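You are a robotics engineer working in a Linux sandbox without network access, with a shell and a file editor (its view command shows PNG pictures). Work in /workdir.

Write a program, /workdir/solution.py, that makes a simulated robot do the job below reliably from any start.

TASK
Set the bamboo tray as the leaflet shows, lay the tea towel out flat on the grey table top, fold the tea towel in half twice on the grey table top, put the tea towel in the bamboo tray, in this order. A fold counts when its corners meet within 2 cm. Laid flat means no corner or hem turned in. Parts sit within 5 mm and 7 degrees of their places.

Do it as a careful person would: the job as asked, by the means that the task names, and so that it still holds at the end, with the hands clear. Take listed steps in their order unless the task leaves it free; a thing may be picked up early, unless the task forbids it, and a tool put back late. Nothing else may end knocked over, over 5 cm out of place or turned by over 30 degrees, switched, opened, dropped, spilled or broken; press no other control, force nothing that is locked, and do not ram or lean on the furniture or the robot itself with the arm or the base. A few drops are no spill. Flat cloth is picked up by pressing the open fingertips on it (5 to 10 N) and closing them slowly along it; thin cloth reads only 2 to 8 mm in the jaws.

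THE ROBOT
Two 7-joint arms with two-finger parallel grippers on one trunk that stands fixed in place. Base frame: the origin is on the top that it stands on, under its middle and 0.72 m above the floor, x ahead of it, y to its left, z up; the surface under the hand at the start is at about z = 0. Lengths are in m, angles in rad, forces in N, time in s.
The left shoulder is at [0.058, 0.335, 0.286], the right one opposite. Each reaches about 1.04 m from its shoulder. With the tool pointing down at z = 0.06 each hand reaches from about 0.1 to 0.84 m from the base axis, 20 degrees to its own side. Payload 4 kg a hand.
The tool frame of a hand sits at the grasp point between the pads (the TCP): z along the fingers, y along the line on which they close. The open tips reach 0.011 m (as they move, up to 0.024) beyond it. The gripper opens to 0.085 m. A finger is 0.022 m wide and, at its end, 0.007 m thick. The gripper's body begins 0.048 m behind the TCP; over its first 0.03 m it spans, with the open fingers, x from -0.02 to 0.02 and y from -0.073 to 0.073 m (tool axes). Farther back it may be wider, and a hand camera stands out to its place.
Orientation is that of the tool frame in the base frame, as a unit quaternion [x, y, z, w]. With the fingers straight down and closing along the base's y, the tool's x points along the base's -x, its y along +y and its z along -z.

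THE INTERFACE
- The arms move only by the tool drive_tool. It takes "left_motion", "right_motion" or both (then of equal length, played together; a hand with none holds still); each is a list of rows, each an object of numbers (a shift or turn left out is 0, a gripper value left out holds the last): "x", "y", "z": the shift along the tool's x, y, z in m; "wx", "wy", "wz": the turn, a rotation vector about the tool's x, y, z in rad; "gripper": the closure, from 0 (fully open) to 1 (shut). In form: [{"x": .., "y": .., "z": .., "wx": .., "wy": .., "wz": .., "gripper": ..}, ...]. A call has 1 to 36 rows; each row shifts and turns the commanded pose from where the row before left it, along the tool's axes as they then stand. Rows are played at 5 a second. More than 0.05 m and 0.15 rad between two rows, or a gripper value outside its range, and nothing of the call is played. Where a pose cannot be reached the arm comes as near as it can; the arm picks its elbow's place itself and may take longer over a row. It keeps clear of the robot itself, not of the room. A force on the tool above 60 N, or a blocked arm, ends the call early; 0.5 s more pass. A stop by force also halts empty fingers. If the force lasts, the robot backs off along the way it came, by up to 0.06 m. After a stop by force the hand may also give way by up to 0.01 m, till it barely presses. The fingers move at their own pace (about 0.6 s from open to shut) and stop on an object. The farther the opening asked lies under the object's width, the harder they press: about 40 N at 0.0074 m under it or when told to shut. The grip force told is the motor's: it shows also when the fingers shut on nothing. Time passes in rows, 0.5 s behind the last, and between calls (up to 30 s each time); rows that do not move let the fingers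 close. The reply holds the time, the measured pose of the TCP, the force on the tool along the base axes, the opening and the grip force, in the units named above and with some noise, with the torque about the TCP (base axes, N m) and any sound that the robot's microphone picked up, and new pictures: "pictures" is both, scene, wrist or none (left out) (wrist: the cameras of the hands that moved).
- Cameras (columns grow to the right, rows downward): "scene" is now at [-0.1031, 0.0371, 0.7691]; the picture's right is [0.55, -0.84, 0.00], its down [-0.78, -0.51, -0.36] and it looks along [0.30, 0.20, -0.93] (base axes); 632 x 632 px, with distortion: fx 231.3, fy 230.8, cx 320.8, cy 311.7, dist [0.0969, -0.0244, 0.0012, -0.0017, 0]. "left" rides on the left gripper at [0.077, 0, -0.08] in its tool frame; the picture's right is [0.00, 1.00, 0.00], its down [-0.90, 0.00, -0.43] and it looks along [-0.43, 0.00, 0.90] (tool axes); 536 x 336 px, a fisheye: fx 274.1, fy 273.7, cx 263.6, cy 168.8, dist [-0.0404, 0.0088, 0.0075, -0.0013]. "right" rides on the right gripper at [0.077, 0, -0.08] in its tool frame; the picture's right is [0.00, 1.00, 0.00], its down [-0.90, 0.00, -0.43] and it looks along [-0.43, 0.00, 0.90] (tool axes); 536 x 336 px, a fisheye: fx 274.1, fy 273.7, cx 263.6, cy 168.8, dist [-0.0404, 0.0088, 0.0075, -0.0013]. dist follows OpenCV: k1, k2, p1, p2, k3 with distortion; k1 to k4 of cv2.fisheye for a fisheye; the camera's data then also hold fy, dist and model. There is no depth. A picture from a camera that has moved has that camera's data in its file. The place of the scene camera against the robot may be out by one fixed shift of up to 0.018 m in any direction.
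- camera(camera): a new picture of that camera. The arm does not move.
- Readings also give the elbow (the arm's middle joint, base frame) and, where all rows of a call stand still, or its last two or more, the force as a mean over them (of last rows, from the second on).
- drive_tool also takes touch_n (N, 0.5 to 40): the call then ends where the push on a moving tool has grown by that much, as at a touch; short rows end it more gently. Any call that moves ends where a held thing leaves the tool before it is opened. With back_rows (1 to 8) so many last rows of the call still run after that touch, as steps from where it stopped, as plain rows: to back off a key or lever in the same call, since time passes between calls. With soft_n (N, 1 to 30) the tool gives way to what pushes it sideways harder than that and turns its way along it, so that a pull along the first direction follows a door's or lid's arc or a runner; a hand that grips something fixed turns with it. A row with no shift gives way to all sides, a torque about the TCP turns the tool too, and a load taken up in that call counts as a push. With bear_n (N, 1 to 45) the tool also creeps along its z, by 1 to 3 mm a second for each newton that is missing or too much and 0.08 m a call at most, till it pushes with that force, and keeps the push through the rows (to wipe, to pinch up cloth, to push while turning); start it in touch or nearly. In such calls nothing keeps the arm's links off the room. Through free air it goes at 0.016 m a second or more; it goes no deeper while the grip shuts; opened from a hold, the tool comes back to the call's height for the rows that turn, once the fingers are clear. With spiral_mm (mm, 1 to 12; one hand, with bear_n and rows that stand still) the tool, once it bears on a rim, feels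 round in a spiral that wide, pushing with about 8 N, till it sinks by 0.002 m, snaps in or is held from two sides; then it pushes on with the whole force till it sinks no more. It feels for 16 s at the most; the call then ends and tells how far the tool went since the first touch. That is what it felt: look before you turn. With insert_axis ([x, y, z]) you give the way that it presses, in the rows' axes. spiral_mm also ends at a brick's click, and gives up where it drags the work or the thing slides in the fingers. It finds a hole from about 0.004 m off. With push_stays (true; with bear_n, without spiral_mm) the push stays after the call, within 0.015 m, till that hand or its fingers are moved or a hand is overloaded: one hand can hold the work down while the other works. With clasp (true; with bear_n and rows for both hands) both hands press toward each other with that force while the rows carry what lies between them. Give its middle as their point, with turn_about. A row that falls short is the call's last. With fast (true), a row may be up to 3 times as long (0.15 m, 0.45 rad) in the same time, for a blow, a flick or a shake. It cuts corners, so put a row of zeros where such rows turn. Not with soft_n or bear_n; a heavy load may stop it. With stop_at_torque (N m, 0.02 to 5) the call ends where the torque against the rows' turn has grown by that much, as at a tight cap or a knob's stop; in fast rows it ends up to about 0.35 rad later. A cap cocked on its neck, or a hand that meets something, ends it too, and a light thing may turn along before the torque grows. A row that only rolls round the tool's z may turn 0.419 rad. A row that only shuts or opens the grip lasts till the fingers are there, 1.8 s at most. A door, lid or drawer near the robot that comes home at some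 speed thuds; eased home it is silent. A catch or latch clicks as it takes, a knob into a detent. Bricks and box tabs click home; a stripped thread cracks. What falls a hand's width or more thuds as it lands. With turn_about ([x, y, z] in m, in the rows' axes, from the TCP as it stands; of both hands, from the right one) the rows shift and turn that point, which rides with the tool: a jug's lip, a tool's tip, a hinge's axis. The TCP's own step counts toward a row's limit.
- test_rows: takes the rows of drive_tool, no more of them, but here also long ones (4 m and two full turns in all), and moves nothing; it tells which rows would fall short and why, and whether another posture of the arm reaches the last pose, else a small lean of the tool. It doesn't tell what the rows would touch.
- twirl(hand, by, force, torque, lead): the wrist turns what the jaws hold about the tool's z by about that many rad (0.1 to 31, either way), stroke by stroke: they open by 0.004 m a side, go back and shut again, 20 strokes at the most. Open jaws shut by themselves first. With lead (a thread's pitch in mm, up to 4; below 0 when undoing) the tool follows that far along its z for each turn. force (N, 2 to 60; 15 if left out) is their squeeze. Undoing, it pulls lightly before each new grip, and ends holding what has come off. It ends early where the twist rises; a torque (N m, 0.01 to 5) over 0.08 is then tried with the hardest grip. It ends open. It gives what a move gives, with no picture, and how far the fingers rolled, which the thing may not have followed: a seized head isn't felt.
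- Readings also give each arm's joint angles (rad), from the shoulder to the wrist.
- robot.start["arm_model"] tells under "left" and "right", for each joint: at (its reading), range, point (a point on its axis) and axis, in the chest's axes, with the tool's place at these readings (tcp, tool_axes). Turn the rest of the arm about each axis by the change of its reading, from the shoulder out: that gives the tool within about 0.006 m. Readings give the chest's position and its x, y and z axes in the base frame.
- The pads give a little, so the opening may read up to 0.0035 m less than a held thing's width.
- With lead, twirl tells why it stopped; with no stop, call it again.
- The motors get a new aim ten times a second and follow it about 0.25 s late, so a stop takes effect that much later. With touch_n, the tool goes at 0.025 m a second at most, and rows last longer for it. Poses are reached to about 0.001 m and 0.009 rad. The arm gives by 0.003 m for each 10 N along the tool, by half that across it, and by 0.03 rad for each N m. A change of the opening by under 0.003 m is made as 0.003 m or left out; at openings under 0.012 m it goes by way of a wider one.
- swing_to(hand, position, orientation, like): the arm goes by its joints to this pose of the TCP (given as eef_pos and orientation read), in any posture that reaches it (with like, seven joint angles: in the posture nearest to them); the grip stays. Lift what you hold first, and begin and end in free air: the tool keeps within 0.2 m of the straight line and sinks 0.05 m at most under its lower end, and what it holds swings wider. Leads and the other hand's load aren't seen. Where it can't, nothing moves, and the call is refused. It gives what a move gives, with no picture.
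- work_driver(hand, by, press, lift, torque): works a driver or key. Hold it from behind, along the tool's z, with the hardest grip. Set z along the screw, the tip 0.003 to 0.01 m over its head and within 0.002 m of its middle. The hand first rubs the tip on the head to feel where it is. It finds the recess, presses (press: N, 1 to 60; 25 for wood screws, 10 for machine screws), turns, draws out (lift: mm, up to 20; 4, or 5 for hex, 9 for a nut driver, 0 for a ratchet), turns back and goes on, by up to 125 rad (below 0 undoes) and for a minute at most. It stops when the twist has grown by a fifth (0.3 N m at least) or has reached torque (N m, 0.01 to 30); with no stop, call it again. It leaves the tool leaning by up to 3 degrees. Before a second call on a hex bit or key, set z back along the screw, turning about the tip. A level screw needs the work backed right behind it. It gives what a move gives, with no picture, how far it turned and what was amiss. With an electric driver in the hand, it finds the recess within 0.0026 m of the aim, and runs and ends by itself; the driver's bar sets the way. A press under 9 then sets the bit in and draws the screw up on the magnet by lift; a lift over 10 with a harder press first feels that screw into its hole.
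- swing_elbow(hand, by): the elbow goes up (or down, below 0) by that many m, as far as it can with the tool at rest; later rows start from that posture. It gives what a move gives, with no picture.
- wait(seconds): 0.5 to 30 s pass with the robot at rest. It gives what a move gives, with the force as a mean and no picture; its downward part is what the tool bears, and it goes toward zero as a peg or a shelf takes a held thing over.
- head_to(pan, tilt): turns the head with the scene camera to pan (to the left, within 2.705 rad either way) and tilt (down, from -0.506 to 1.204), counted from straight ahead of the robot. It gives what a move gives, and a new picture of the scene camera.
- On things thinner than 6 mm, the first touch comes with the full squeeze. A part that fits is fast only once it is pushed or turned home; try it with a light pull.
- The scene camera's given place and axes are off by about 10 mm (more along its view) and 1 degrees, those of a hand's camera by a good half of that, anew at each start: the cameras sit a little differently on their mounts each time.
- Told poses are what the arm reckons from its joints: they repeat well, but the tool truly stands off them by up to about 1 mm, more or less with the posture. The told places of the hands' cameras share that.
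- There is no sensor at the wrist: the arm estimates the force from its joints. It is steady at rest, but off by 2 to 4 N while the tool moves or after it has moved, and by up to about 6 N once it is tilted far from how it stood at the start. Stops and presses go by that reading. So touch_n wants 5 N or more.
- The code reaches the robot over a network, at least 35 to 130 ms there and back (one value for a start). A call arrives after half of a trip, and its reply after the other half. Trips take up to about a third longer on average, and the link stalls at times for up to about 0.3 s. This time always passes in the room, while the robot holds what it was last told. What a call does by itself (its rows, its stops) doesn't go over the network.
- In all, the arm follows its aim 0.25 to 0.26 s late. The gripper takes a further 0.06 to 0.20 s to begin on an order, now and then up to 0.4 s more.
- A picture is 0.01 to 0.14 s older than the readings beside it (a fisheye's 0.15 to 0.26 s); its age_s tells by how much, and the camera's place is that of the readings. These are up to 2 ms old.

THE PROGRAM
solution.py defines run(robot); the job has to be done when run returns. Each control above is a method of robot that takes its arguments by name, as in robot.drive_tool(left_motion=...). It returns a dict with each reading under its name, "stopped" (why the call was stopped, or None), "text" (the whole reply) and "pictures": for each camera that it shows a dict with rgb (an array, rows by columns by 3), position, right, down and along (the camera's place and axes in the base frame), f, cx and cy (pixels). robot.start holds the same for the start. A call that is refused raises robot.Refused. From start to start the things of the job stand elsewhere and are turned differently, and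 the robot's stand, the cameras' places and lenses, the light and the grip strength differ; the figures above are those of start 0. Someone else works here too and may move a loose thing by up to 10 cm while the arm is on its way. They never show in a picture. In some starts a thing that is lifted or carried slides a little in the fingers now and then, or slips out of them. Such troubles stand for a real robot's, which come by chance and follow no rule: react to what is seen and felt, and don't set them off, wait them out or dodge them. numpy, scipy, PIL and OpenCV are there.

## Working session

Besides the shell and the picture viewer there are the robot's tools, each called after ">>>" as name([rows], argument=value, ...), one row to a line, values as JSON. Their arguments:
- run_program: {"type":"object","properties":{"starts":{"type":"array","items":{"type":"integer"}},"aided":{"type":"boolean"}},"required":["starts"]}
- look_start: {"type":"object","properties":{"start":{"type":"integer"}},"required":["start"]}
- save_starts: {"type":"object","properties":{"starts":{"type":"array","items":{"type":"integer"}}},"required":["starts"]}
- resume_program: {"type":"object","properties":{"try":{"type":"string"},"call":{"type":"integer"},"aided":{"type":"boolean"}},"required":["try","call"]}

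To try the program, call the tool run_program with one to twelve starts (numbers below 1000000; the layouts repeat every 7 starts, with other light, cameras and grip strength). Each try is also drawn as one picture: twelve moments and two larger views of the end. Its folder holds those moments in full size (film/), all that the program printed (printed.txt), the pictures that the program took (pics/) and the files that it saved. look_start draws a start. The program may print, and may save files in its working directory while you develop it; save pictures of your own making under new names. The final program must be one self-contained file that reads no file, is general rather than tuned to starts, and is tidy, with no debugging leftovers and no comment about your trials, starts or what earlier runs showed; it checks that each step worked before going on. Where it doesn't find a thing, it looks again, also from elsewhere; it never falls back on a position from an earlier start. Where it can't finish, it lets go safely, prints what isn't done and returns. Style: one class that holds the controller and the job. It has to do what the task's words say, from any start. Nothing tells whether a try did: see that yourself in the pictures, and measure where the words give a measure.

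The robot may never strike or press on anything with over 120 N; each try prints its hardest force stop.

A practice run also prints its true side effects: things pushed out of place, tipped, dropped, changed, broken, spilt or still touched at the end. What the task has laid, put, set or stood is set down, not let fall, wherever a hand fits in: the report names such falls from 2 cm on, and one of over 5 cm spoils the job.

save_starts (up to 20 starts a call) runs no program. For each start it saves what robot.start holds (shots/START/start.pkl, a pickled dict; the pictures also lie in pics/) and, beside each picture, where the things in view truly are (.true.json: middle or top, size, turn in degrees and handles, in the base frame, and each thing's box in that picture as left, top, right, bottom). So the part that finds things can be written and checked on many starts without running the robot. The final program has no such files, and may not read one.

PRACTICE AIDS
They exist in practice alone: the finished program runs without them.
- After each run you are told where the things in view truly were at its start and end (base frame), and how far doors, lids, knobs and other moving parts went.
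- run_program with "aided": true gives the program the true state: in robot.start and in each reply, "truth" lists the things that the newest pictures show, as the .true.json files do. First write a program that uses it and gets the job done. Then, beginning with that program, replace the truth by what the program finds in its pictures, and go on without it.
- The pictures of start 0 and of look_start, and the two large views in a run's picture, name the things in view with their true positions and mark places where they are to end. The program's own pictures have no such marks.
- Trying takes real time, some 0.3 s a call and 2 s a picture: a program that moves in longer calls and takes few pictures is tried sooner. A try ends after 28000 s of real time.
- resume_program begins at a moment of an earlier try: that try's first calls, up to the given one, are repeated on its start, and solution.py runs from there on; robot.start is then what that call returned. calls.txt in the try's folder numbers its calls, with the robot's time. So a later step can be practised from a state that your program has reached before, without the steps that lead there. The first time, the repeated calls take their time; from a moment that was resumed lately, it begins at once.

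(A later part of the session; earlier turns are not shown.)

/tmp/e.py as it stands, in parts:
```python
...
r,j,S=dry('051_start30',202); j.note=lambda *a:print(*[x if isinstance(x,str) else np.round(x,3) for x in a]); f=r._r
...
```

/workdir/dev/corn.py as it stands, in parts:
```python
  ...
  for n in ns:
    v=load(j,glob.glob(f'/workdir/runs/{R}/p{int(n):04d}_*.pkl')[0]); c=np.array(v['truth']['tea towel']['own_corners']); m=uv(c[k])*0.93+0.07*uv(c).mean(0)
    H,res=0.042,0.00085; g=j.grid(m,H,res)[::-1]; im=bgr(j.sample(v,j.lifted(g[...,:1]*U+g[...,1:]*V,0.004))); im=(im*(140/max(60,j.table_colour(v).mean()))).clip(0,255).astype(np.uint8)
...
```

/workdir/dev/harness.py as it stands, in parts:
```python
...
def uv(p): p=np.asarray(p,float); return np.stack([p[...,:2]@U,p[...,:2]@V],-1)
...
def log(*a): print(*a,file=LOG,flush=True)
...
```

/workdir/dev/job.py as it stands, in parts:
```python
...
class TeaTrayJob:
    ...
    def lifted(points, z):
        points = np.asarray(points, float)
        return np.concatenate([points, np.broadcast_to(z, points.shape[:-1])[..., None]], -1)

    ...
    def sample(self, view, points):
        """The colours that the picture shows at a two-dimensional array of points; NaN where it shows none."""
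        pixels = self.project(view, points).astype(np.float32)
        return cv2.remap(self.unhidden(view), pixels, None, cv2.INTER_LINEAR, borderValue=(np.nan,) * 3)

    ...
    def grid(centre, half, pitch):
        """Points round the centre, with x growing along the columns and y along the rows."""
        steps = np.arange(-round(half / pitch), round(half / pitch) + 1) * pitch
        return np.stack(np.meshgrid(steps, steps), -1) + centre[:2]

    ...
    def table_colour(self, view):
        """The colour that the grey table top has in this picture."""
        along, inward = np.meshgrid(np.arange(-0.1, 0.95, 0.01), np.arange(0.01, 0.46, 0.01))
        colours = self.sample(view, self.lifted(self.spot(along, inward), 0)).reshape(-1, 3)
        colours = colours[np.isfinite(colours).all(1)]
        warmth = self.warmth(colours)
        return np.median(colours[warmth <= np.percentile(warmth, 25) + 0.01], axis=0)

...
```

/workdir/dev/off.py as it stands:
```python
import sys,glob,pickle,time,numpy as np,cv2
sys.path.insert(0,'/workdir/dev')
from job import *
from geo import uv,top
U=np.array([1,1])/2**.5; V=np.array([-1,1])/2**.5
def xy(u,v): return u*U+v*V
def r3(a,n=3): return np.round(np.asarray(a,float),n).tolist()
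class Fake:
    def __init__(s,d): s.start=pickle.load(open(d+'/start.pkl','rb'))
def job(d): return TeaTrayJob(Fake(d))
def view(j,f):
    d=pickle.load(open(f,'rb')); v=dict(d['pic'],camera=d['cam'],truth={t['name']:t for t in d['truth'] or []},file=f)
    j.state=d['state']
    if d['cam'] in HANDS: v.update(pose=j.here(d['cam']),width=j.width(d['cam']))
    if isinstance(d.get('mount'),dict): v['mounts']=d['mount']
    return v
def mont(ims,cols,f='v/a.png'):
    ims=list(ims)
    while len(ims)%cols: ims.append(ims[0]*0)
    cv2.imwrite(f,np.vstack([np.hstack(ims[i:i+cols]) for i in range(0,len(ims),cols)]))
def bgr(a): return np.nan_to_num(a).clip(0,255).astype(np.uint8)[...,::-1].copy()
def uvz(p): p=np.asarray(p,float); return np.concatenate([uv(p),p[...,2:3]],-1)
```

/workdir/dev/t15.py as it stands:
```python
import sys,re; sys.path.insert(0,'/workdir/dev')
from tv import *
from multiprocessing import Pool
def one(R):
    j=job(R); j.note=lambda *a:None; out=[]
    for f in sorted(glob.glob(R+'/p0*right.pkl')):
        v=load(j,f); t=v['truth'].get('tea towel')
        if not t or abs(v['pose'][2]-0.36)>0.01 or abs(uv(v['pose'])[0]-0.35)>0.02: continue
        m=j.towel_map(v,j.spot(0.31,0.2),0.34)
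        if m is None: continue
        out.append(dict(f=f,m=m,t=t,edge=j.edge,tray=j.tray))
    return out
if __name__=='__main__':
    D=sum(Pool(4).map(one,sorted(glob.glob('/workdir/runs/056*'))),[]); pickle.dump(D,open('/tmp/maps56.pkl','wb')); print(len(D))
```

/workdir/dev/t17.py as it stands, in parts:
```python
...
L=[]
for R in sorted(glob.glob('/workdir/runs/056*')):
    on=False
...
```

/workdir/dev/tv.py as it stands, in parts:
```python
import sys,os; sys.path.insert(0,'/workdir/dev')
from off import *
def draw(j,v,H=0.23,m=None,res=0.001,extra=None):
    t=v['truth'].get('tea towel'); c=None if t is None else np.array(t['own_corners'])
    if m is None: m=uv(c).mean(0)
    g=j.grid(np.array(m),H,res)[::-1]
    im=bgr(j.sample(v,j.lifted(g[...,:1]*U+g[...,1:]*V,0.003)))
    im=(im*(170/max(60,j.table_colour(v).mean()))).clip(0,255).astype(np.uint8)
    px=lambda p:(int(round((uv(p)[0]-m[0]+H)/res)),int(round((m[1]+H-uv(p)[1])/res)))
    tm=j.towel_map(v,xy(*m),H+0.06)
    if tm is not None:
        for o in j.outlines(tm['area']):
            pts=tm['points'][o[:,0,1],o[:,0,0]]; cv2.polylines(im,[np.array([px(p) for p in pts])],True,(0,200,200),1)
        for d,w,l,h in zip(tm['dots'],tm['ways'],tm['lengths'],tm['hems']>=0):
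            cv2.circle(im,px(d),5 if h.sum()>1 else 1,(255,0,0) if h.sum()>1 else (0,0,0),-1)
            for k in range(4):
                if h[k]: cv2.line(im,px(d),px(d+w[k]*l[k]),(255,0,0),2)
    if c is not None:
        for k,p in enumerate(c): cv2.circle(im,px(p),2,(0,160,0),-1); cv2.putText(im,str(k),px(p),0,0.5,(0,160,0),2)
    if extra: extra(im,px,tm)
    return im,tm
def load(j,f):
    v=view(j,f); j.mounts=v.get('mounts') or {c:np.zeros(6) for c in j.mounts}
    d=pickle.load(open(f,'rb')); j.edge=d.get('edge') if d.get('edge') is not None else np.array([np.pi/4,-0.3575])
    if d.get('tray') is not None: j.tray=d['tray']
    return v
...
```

```bash
cd /workdir && sed -n '/REP IRON2/,/REP STOWED/p' runs/057_start87/log.txt | grep -v "wait\|camera" | cut -c1-210 | sed -E 's/ q\[[^]]*\]//' | sed -n 10,42p; grep -h "NOTE stow\|NOTE felt" runs/057*/log.txt | grep -A1 stow | tr '\n' ' ' | sed 's/NOTE stow/\n/g'; cat > dev/t18.py <<'E'
# t18.py cols H res run:n ... close views
import sys; sys.path.insert(0,'/workdir/dev')
from tv import *
ims=[]
for a in sys.argv[4:]:
    R,n=a.split(':'); R=glob.glob('/workdir/runs/'+R.replace('_','_start'))[0]; j=job(R); j.note=lambda *a:None
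    v=load(j,glob.glob(R+f'/p{int(n):04d}_*.pkl')[0]); c=np.array(v['truth']['tea towel']['own_corners']); H,res=float(sys.argv[2]),float(sys.argv[3]); m=uv(np.array(v['truth']['tea towel']['centre']))
    g=j.grid(m,H,res)[::-1]; im=bgr(j.sample(v,j.lifted(g[...,:1]*U+g[...,1:]*V,0.005))); im=(im*(150/max(60,j.table_colour(v).mean()))).clip(0,255).astype(np.uint8)
    px=lambda p:(int(round((uv(p)[0]-m[0]+H)/res)),int(round((m[1]+H-uv(p)[1])/res)))
    for k,p in enumerate(c): cv2.circle(im,px(p),2,[(0,0,255),(0,160,0),(255,0,0),(0,0,0)][k],-1)
    cv2.putText(im,a,(2,12),0,0.45,(0,0,0),1); ims.append(im)
mont(ims,int(sys.argv[1]))
E
grep "camera right" runs/057_start93/log.txt | cut -c1-150 | sed -n 22,27p; python3 dev/t18.py 4 0.21 0.001 057_93:347 057_93:356 057_93:373 057_91:359 057_94:250 057_94:262 057_95:299 057_91:292
```

```text
335 drive_tool t640/884  r[0.2688, -0.3012, 0.1501] w0.0851 F[0.4, 1.0, -1.1] 
336 drive_tool t644/885  r[0.351, -0.1611, 0.3583] w0.0851 F[-0.7, 0.4, -0.5] 
NOTE stow [0.3438, -0.0228] [0.1546, 0.1732]
NOTE REP TURNED 338 01:-3/1|4 02:-3/7|8 03:-10/13|16 12:0/6|6 13:-7/11|13 23:-7/6|9 z [-2, -5, -4, -4] 0.26 0.028
339 drive_tool t646/887  r[0.3509, -0.1613, 0.3587] w0.0851 F[-0.9, 0.4, -0.6] 
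340 drive_tool t649/889  r[0.2971, -0.4222, 0.0137] w0.0651 F[-1.4, 0.1, -2.5] 
341 drive_tool t651/890  r[0.2934, -0.3732, 0.0047] w0.0651 F[0.2, 1.0, -4.9] 
342 drive_tool t653/891 {'touch_n': 7} r[0.2949, -0.3657, 0.0058] w0.0662 F[1.7, -2.0, -7.4] 
NOTE felt 0.0051
343 drive_tool t653/892  r[0.2946, -0.3664, 0.0057] w0.0659 F[-0.3, 4.1, -10.2] 
344 drive_tool t656/897  r[0.2944, -0.3754, -0.008] w0.0348 F[-8.6, 15.8, -32.2] 
345 drive_tool t657/899  r[0.2943, -0.3755, -0.0081] w0.0348 F[-9.9, 14.8, -31.4] 
346 drive_tool t659/903  r[0.2944, -0.3755, -0.0083] w0.0655 F[-0.8, 2.3, -4.4] 
347 drive_tool t661/905  r[0.2951, -0.4523, 0.1364] w0.0655 F[-0.5, 1.0, -3.7] 
348 drive_tool t666/907  r[0.2652, -0.2989, 0.0407] w0.0851 F[-0.1, 0.4, -0.9] 
349 drive_tool t668/912 {'touch_n': 5} r[0.2652, -0.2986, 0.0162] w0.0851 F[-1.8, -0.4, 2.0] stopped in row 9 (right hand): the force on the tool changed by as much as was 
350 drive_tool t669/915 {'bear_n': 4} r[0.265, -0.2989, 0.0158] w0.0855 F[-1.7, 0.0, 3.4] 
351 drive_tool t671/919 {'bear_n': 4} r[0.269, -0.3008, 0.0152] w0.0851 F[-2.5, 2.1, 3.9] 
352 drive_tool t672/922  r[0.2688, -0.3004, 0.0687] w0.0851 F[-0.6, 1.0, -0.6] 
353 drive_tool t673/923  r[0.2688, -0.3014, 0.1498] w0.0851 F[1.3, 1.5, -1.2] 
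354 drive_tool t676/926  r[0.3493, -0.1604, 0.3599] w0.0851 F[0.3, 0.0, 0.9] 
NOTE stow [0.3454, -0.0248] [0.152, 0.1711]
NOTE REP TURNED 356 01:-4/2|5 02:-3/7|8 03:-10/13|16 12:1/5|5 13:-6/11|13 23:-7/6|9 z [-7, -9, -8, -7] 0.26 0.028
357 drive_tool t679/928  r[0.3509, -0.1601, 0.3612] w0.0851 F[-0.5, -0.3, 0.4] 
358 drive_tool t683/931  r[0.2938, -0.4214, 0.0118] w0.0651 F[-0.8, 1.6, -5.3] 
359 drive_tool t684/931  r[0.2963, -0.3738, 0.0063] w0.0651 F[-0.8, 0.2, -3.8] 
360 drive_tool t686/933 {'touch_n': 7} r[0.2961, -0.3661, 0.006] w0.0662 F[2.1, -1.2, -7.3] 
NOTE felt 0.0047
361 drive_tool t687/933  r[0.2961, -0.3668, 0.0057] w0.0659 F[-2.6, 2.5, -9.2] 
362 drive_tool t690/938  r[0.2962, -0.3753, -0.008] w0.0348 F[-9.4, 13.8, -33.3] 
363 drive_tool t691/940  r[0.2962, -0.3753, -0.0081] w0.0348 F[-8.9, 13.8, -32.9] 
364 drive_tool t693/945  r[0.2961, -0.3755, -0.0084] w0.0655 F[-0.4, 0.7, -4.1] 
365 drive_tool t695/946  r[0.2963, -0.4508, 0.1371] w0.0655 F[-0.6, 1.8, -3.0] 

 [0.3178, -0.0384] [0.1482, 0.18] NOTE felt 0.0029 
 [0.3551, -0.0206] [0.162, 0.171] NOTE felt -0.001 -- 
 [0.3438, -0.0228] [0.1546, 0.1732] NOTE felt 0.0051 
 [0.3454, -0.0248] [0.152, 0.1711] NOTE felt 0.0047 
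 [0.345, -0.0236] [0.1532, 0.1698] NOTE felt 0.0054 -- 
 [0.3404, -0.0212] [0.1525, 0.1715] NOTE felt 0.0013 -- 
 [0.3436, -0.0209] [0.142, 0.1895] NOTE felt 0.0011 -- 
 [0.3406, -0.0236] [0.1494, 0.178] NOTE felt 0.0002 -- 
 [0.341, -0.0193] [0.1469, 0.177] NOTE felt 0.0008 -- 
 [0.3436, -0.0226] [0.1521, 0.1807] NOTE felt 0.0012 -- 
 [0.34, -0.0224] [0.1493, 0.1761] NOTE felt 0.0007 -- 
 [0.3372, -0.0222] [0.1425, 0.1779] NOTE felt -0.0001 -- 
 [0.3484, -0.02] [0.1509, 0.1757] NOTE felt -0.001 -- 
 [0.3407, -0.0266] [0.1484, 0.1777] NOTE felt 0.0008 -- 
 [0.3347, -0.0272] [0.1517, 0.1894] NOTE felt 0.0008 -- 
 [0.3472, -0.0259] [0.1556, 0.176] NOTE felt 0.0015 395 camera right towel [[0.336, -0.392, -0.01], [0.335, -0.376, 0.005], [0.333, -0.378, -0.003], [0.338, -0.38, -0.002]] 0.27 0.021
411 camera right towel [[0.525, -0.262, 0.007], [0.546, -0.262, 0.014], [0.544, -0.26, 0.008], [0.54, -0.264, 0.01]] 0.28 0.024
434 camera right towel [[0.425, -0.053, 0.001], [0.429, 0.021, 0.012], [0.276, -0.122, 0.001], [0.253, -0.348, 0.001]] 0.51 0.047
445 camera right towel [[0.429, -0.055, 0.001], [0.437, 0.025, 0.01], [0.274, -0.124, 0.001], [0.257, -0.352, 0.001]] 0.5 0.046
461 camera right towel [[0.462, -0.25, 0.001], [0.411, 0.015, 0.023], [0.366, -0.313, 0.012], [0.124, -0.286, 0.004]] 0.55 0.027
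```

View /workdir/v/a.png

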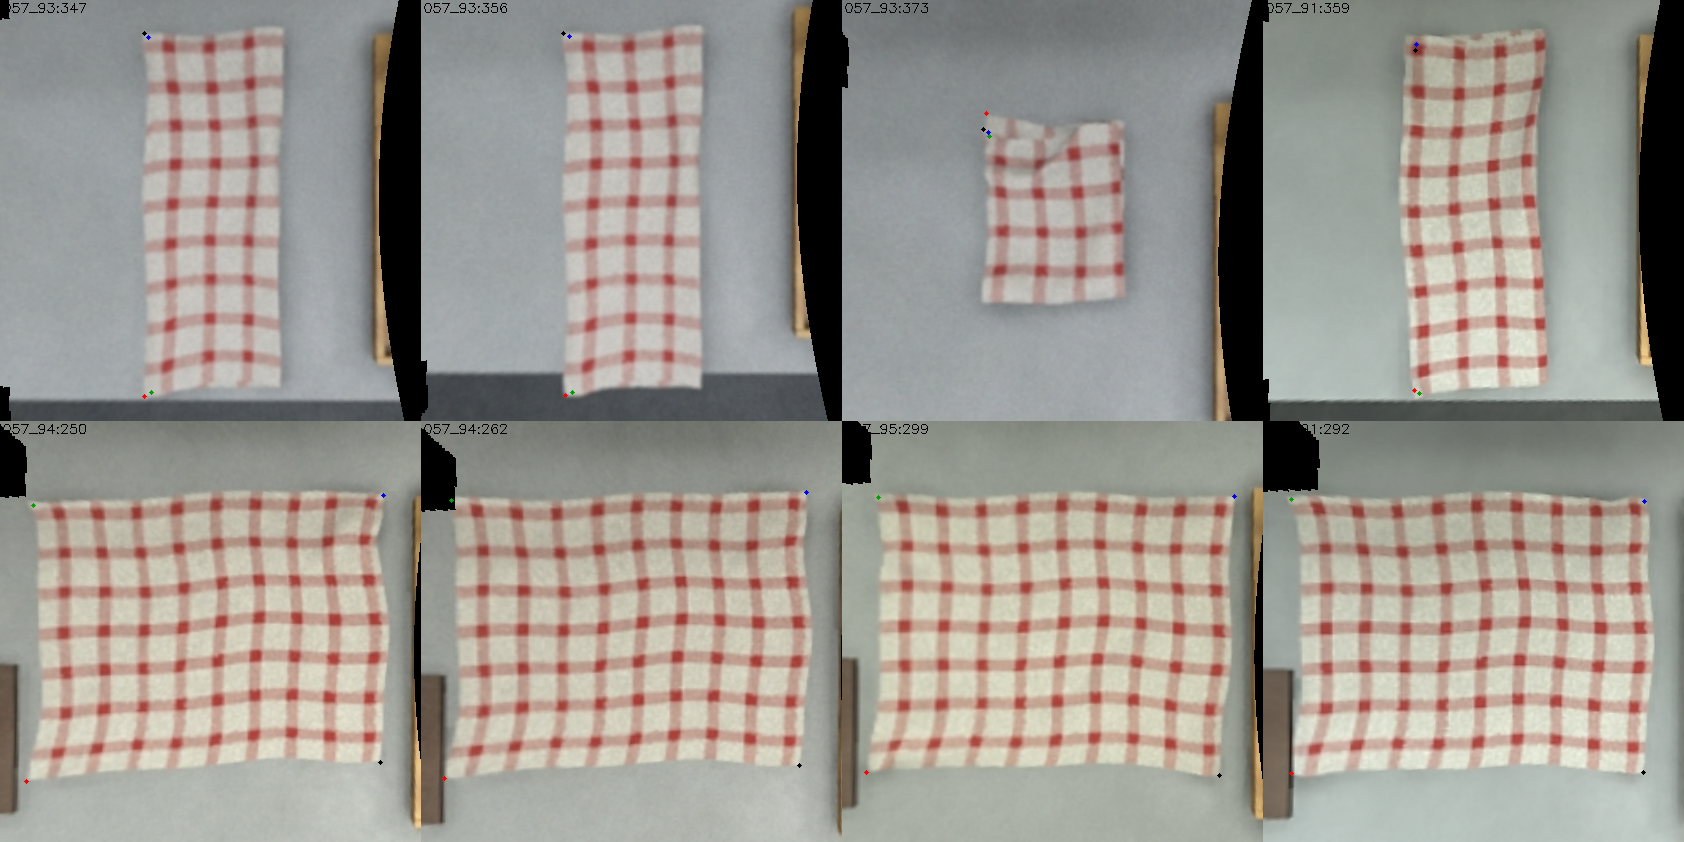

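```bash
cd /workdir && sed -n '/REP FOLD1/,/REP FOLD2/p' runs/057_start93/log.txt | grep -v "wait" | cut -c1-170 | sed -E 's/ q\[[^]]*\]//'; sed -n '/REP TURNED/,/REP STOWED/p' runs/057_start88/log.txt | sed -n 2,9p | cut -c1-170 | sed -E 's/ q\[[^]]*\]//'; grep -h "NOTE edge" runs/057*/log.txt | cut -c1-40 | tr '\n' ' '
```

```text
NOTE REP FOLD1 347 01:6/4|8 23:-5/4|6 z [3, 1, 6, 7] 0.53 0.014
348 drive_tool t688/972  r[0.3396, -0.2921, 0.041] w0.0852 F[-1.4, -2.2, -0.1] 
349 drive_tool t690/975 {'touch_n': 5} r[0.3408, -0.2922, 0.0133] w0.0852 F[-3.0, -1.5, 1.8] stopped in row 10 (right hand): the fo
350 drive_tool t691/977 {'bear_n': 4} r[0.3409, -0.2922, 0.013] w0.0852 F[-3.1, -2.1, 3.8] 
351 drive_tool t692/979 {'bear_n': 4} r[0.3417, -0.3195, 0.0132] w0.0852 F[-4.5, -2.1, 4.7] 
352 drive_tool t694/981  r[0.3406, -0.3207, 0.0672] w0.0852 F[-1.7, -1.1, 0.1] 
353 drive_tool t695/982  r[0.34, -0.3209, 0.1506] w0.0852 F[-0.6, 0.7, -0.5] 
354 drive_tool t698/983  r[0.3504, -0.1618, 0.3596] w0.0852 F[-0.4, 0.8, -0.8] 
356 camera right towel [[0.277, -0.382, 0.002], [0.284, -0.379, 0.0], [0.281, -0.023, 0.006], [0.276, -0.02, 0.007]] 0.51 0.013
NOTE cross [0.2743, -0.0194] [0.2738, 0.3431] [0.3243, -0.0193]
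357 drive_tool t700/985  r[0.3504, -0.1621, 0.3597] w0.0852 F[-0.6, 0.9, -1.0] 
358 drive_tool t704/988  r[0.3228, -0.427, 0.0124] w0.0504 F[-0.7, 0.4, 1.9] 
359 drive_tool t705/989  r[0.3229, -0.38, 0.0074] w0.0504 F[-1.1, 0.1, 0.6] 
360 drive_tool t707/989 {'touch_n': 7} r[0.3234, -0.3766, 0.0066] w0.0504 F[-1.5, -0.9, 0.3] stopped in row 6 (right hand): the fo
NOTE felt 0.0002
361 drive_tool t708/990  r[0.3229, -0.3784, 0.0063] w0.0504 F[-1.7, 0.3, 1.0] 
362 drive_tool t710/992  r[0.3224, -0.3866, 0.0071] w0.0032 F[0.5, 0.7, 2.6] 
363 drive_tool t710/994  r[0.3224, -0.3866, 0.0069] w0.0032 F[0.6, 0.8, 3.0] 
364 drive_tool t711/995  r[0.3227, -0.3868, 0.0182] w0.0028 F[-0.3, 0.5, 2.3] 
365 drive_tool t717/1012  r[0.3228, -0.0554, 0.0357] w0.0028 F[-2.7, -0.6, 1.1] 
366 drive_tool t719/1017  r[0.3227, -0.0553, 0.0356] w0.03 F[-2.7, -0.4, 0.7] 
367 drive_tool t721/1020  r[0.3227, -0.0238, 0.0355] w0.03 F[-1.1, -0.7, -0.6] 
368 drive_tool t722/1025 {'bear_n': 8} r[0.3236, -0.0228, 0.027] w0.0304 F[-2.4, -3.6, 8.4] 
369 drive_tool t724/1027  r[0.3218, -0.0241, 0.0807] w0.03 F[0.5, -2.4, -0.9] 
370 drive_tool t725/1028  r[0.322, -0.0242, 0.15] w0.03 F[0.1, -0.5, -0.5] 
371 drive_tool t727/1029  r[0.3513, -0.1626, 0.3604] w0.0852 F[-0.1, -0.3, -2.2] 
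373 camera right towel [[0.278, -0.004, 0.002], [0.281, -0.026, 0.009], [0.279, -0.022, 0.002], [0.275, -0.019, 0.004]] 0.27 0.022
NOTE REP FOLD2 373 01:3/-23|24 02:1/-18|18 03:-3/-16|16 12:-1/4|8 13:-6/7|10 23:-4/3|5 z [2, 9, 2, 4] 0.27 0.022
328 drive_tool t618/807  r[0.3504, -0.1615, 0.3587] w0.0851 F[1.4, -0.9, -0.4] 
329 drive_tool t621/809  r[0.2937, -0.4226, 0.0126] w0.0653 F[0.9, 0.1, -0.7] 
330 drive_tool t623/810  r[0.2919, -0.3738, 0.006] w0.0653 F[0.8, 0.6, -1.5] 
331 drive_tool t625/811 {'touch_n': 7} r[0.2913, -0.37, 0.0058] w0.0657 F[1.9, -1.3, -2.2] stopped in row 5 (right hand): the forc
NOTE felt 0.0013
332 drive_tool t625/811  r[0.2915, -0.3709, 0.0057] w0.0657 F[-1.8, -1.0, -3.7] 
333 drive_tool t628/816  r[0.2928, -0.3854, 0.0091] w0.0043 F[-0.1, -0.7, -0.8] 
334 drive_tool t629/818  r[0.2926, -0.3855, 0.0086] w0.0043 F[0.1, -0.6, 0.1] 
NOTE edge [0.7847, -0.3604] [0.3671, 0.0 NOTE edge [0.7822, -0.3594] [0.3443, 0.0 NOTE edge [0.785, -0.3608] [0.3729, 0.04 NOTE edge [0.7859, -0.3615] [0.3469, 0.0 NOTE edge [0.7866, -0.3626] [0.3593, 0.0 NOTE edge [0.7843, -0.362] [0.3726, 0.04 NOTE edge [0.7819, -0.3596] [0.3601, 0.0 NOTE edge [0.782, -0.3607] [0.3674, 0.04 NOTE edge [0.7821, -0.3594] [0.3435, 0.0 NOTE edge [0.7866, -0.3627] [0.374, 0.04 NOTE edge [0.7853, -0.362] [0.3457, 0.03 NOTE edge [0.7841, -0.3619] [0.3599, 0.0 
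```

```bash
cd /workdir && cat > dev/bias.py <<'E'
# corners in their roles (near/far x top/low), in mm in the table frame
import sys,glob,re,numpy as np
I=lambda a:' '.join('%3d'%round(x*1e3) for x in a); A={}
for f in sorted(sum((glob.glob(f'/workdir/runs/{b}*/log.txt') for b in sys.argv[1:]),[])):
    for l in open(f):
        m=re.match(r'\d+ camera \w+ towel (\[\[.*\]\])',l)
        if m: c=np.array(eval(m.group(1)))
        m=re.match(r'NOTE REP (FLAT|FOLD1|IRON1|FOLD2|IRON2|STOWED)',l)
        if not m: continue
        t=m.group(1)
        if t=='FLAT':
            o=np.argsort(c[:,0]); nl,nt=o[:2][np.argsort(c[o[:2],1])]; fl,ft=o[2:][np.argsort(c[o[2:],1])]; print(); print(f[-15:-8],end=' ')
        elif t in('FOLD1','IRON1'): v=np.r_[(c[nt]-c[nl]),(c[ft]-c[fl])]; A.setdefault(t,[]).append(v); print(t[0],I(v),'|',end=' ')
        else:
            d=max(np.linalg.norm(a-b) for a in c for b in c); mid=(c[fl]+c[ft])/2; v=np.r_[c[nl]-mid,c[nt]-mid,d]
            if d<0.04: A.setdefault(t,[]).append(v)
            print(t,I(v) if t!='STOWED' else I([d]),'|',end=' ')
print()
for t,v in A.items(): print(t,len(v),I(np.mean(v,0)),' sd',I(np.std(v,0)))
E
python3 dev/bias.py 057; sed -i "s/glob.glob('\/workdir\/runs\/056\*')/sum((glob.glob(f'\/workdir\/runs\/{b}*') for b in sys.argv[1:]),[])/; s/maps56/maps/" dev/t15.py; python3 dev/t15.py 056 057; cat > dev/t16.py <<'E'
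import pickle,numpy as np
from scipy import ndimage as N
D=pickle.load(open('/tmp/maps.pkl','rb')); seen=set()
for d in D:
    m=d['m']; k=d['f'].split('/')[-2]
    if d['t']['lies_open']<0.95 or k in seen: continue
    seen.add(k); out=N.distance_transform_edt(~m['area'])*0.002; ring=(out>0.015)&(out<0.04); white=m['area']&~N.binary_dilation(m['stripes'],iterations=2)
    print(k,np.nanpercentile(m['light'][white],[5,50]).round(2),np.nanpercentile(m['light'][ring],[10,50,90]).round(2),np.nanpercentile(m['red'][white],[50]).round(2),np.nanpercentile(m['red'][m['stripes']],[50]).round(2))
E
python3 dev/t16.py
```

```text
start86 F -12   5   6  -8   4   6 | I -10   7   5  -7   2   7 | FOLD2   8   8   4  -2   7   1  14 | IRON2   8   9   4  -1   7   1  14 | STOWED  11 | 
start87 F  -4  11  12  -9  10   6 | I  -4  10  11  -7   6   5 | FOLD2   1  12   4  -2   9   2  16 | IRON2  -2  11   4  -2  10   2  16 | STOWED  16 | 
start88 F  -3   8  10  -7   8   4 | FOLD2  -1  10  10  -2   5   2  18 | IRON2  -3  10   3  -3   5   2  16 | STOWED  15 | 
start88 F  -2   0   2  -5  -9   9 | I  -4   0   1  -3 -10   9 | FOLD2   6  14  14  -1  16   7  23 | IRON2  16  30   8  -6  19   5  38 | STOWED 101 | 
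start89 F  -3   4  12  -9   4   0 | FOLD2   0   0  12  -2  -1   2  13 | IRON2  -2   1   7  -4  -3   2   9 | STOWED  15 | 
start90 F  -4   0   5  -1  -2  10 | I  -6   0   4  -2  -3  11 | FOLD2   4  -8   6  -1  -1   4  14 | IRON2   2  -8   5  -1  -1   4  11 | STOWED  18 | 
start91 F   5  -4  16   1   6  26 | I   9  -2  14 -10  11  18 | FOLD2 -11  -2   8  -1  10   4  19 | IRON2 -11  -1   5   0  10   4  18 | STOWED  18 | 
start92 F  -5   8  11  -7   7   4 | I  -3   8  10  -5   5   0 | FOLD2  -1   1  14  -2   1   2  16 | IRON2  -3   3  14  -1   1   2  16 | STOWED  19 | 
start93 F  -7  -4   2  -5   3   1 | FOLD2   4  -6   6   1  16  -1  23 | IRON2   2  -4   5  -1  17  -1  22 | STOWED  22 | 
start94 F  -1   2  10  -3   4   9 | I  -2   3   9  -5   3   9 | FOLD2   1  -3   8   0  -1   2   9 | IRON2  -3  -4   6   1  -1   2   9 | STOWED  12 | 
start95 F -10  -5   2  -8  -2  10 | I -10  -3   3  -4  -4  11 | FOLD2  11  -2   4  -8   9   3  22 | IRON2   6  -3   5  -9  10   1  19 | STOWED  19 | 
start96 F   0   2   7  -9   4  11 | FOLD2  -6   1  13  -7  11   4  19 | IRON2  -9   4   3 -11  11   1  21 | STOWED  20 | 
start97 F  -2   1   6  -6   1   0 | FOLD2   0  -5   7  -2  -2   5   9 | IRON2  -3  -3   4  -3  -3   3   7 | STOWED  14 | 
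FOLD1 13  -4   2   8  -6   3   7  sd   4   5   4   3   5   7
IRON1 8  -4   3   7  -5   1   9  sd   6   5   4   2   6   5
FOLD2 13   1   2   8  -2   6   3  17  sd   5   7   4   3   6   2   5
IRON2 13   0   3   5  -3   6   2  17  sd   7   9   3   3   7   1   8
STOWED 12   4  -6   5  -2  -4   2  17  sd   5   5   4   7   3   2   3
387
056_start74 [0.27 0.41] [-0.19  0.07  0.26] [-0.02] [0.14]
056_start76 [0.29 0.41] [-0.03  0.14  0.29] [-0.01] [0.14]
056_start77 [0.27 0.33] [-0.19  0.02  0.18] [-0.01] [0.14]
056_start78 [0.28 0.39] [-0.08  0.05  0.23] [-0.03] [0.14]
056_start79 [0.21 0.38] [-0.17  0.05  0.25] [-0.03] [0.13]
056_start80 [0.24 0.32] [-0.23  0.01  0.17] [-0.] [0.13]
056_start81 [0.22 0.31] [-0.13  0.05  0.15] [-0.02] [0.14]
056_start82 [0.22 0.23] [-0.27  0.03  0.08] [0.05] [0.12]
056_start83 [0.26 0.31] [-0.27  0.02  0.14] [-0.02] [0.13]
056_start84 [0.21 0.31] [-0.31  0.03  0.09] [-0.02] [0.14]
056_start85 [0.23 0.33] [-0.09  0.05  0.22] [-0.02] [0.14]
057_start86 [0.22 0.27] [-0.2   0.02  0.07] [-0.01] [0.13]
057_start87 [0.25 0.33] [-0.23  0.02  0.15] [-0.02] [0.14]
057_start88 [0.26 0.35] [-0.23  0.01  0.19] [-0.02] [0.14]
057_start89 [0.31 0.46] [-0.13  0.02  0.33] [-0.01] [0.14]
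057_start90 [0.29 0.46] [-0.09  0.06  0.35] [-0.02] [0.14]
057_start91 [0.18 0.33] [-0.19  0.07  0.23] [-0.02] [0.14]
057_start92 [0.26 0.38] [-0.24  0.02  0.22] [-0.02] [0.13]
057_start93 [0.22 0.3 ] [-0.12  0.05  0.14] [-0.01] [0.13]
057_start94 [0.23 0.32] [-0.22 -0.01  0.18] [-0.03] [0.13]
057_start95 [0.27 0.33] [-0.27  0.03  0.13] [-0.02] [0.13]
057_start96 [0.24 0.33] [-0.1   0.06  0.16] [-0.02] [0.13]
057_start97 [0.24 0.31] [-0.26  0.02  0.15] [-0.02] [0.12]
```

```bash
cd /workdir && L=$(for d in runs/057*; do grep -E "NOTE REP (FOLD2)" $d/log.txt | awk -v s=${d: -2} '{print "057_"s":"$4}'; done | grep -v "_87"); M=$(for d in runs/057*; do grep -E "NOTE REP (STOWED)" $d/log.txt | awk -v s=${d: -2} '{print "057_"s":"$4}'; done | grep -v _87); python3 dev/t18.py 6 0.125 0.0008 $L $M
```

```text
(no output)
```

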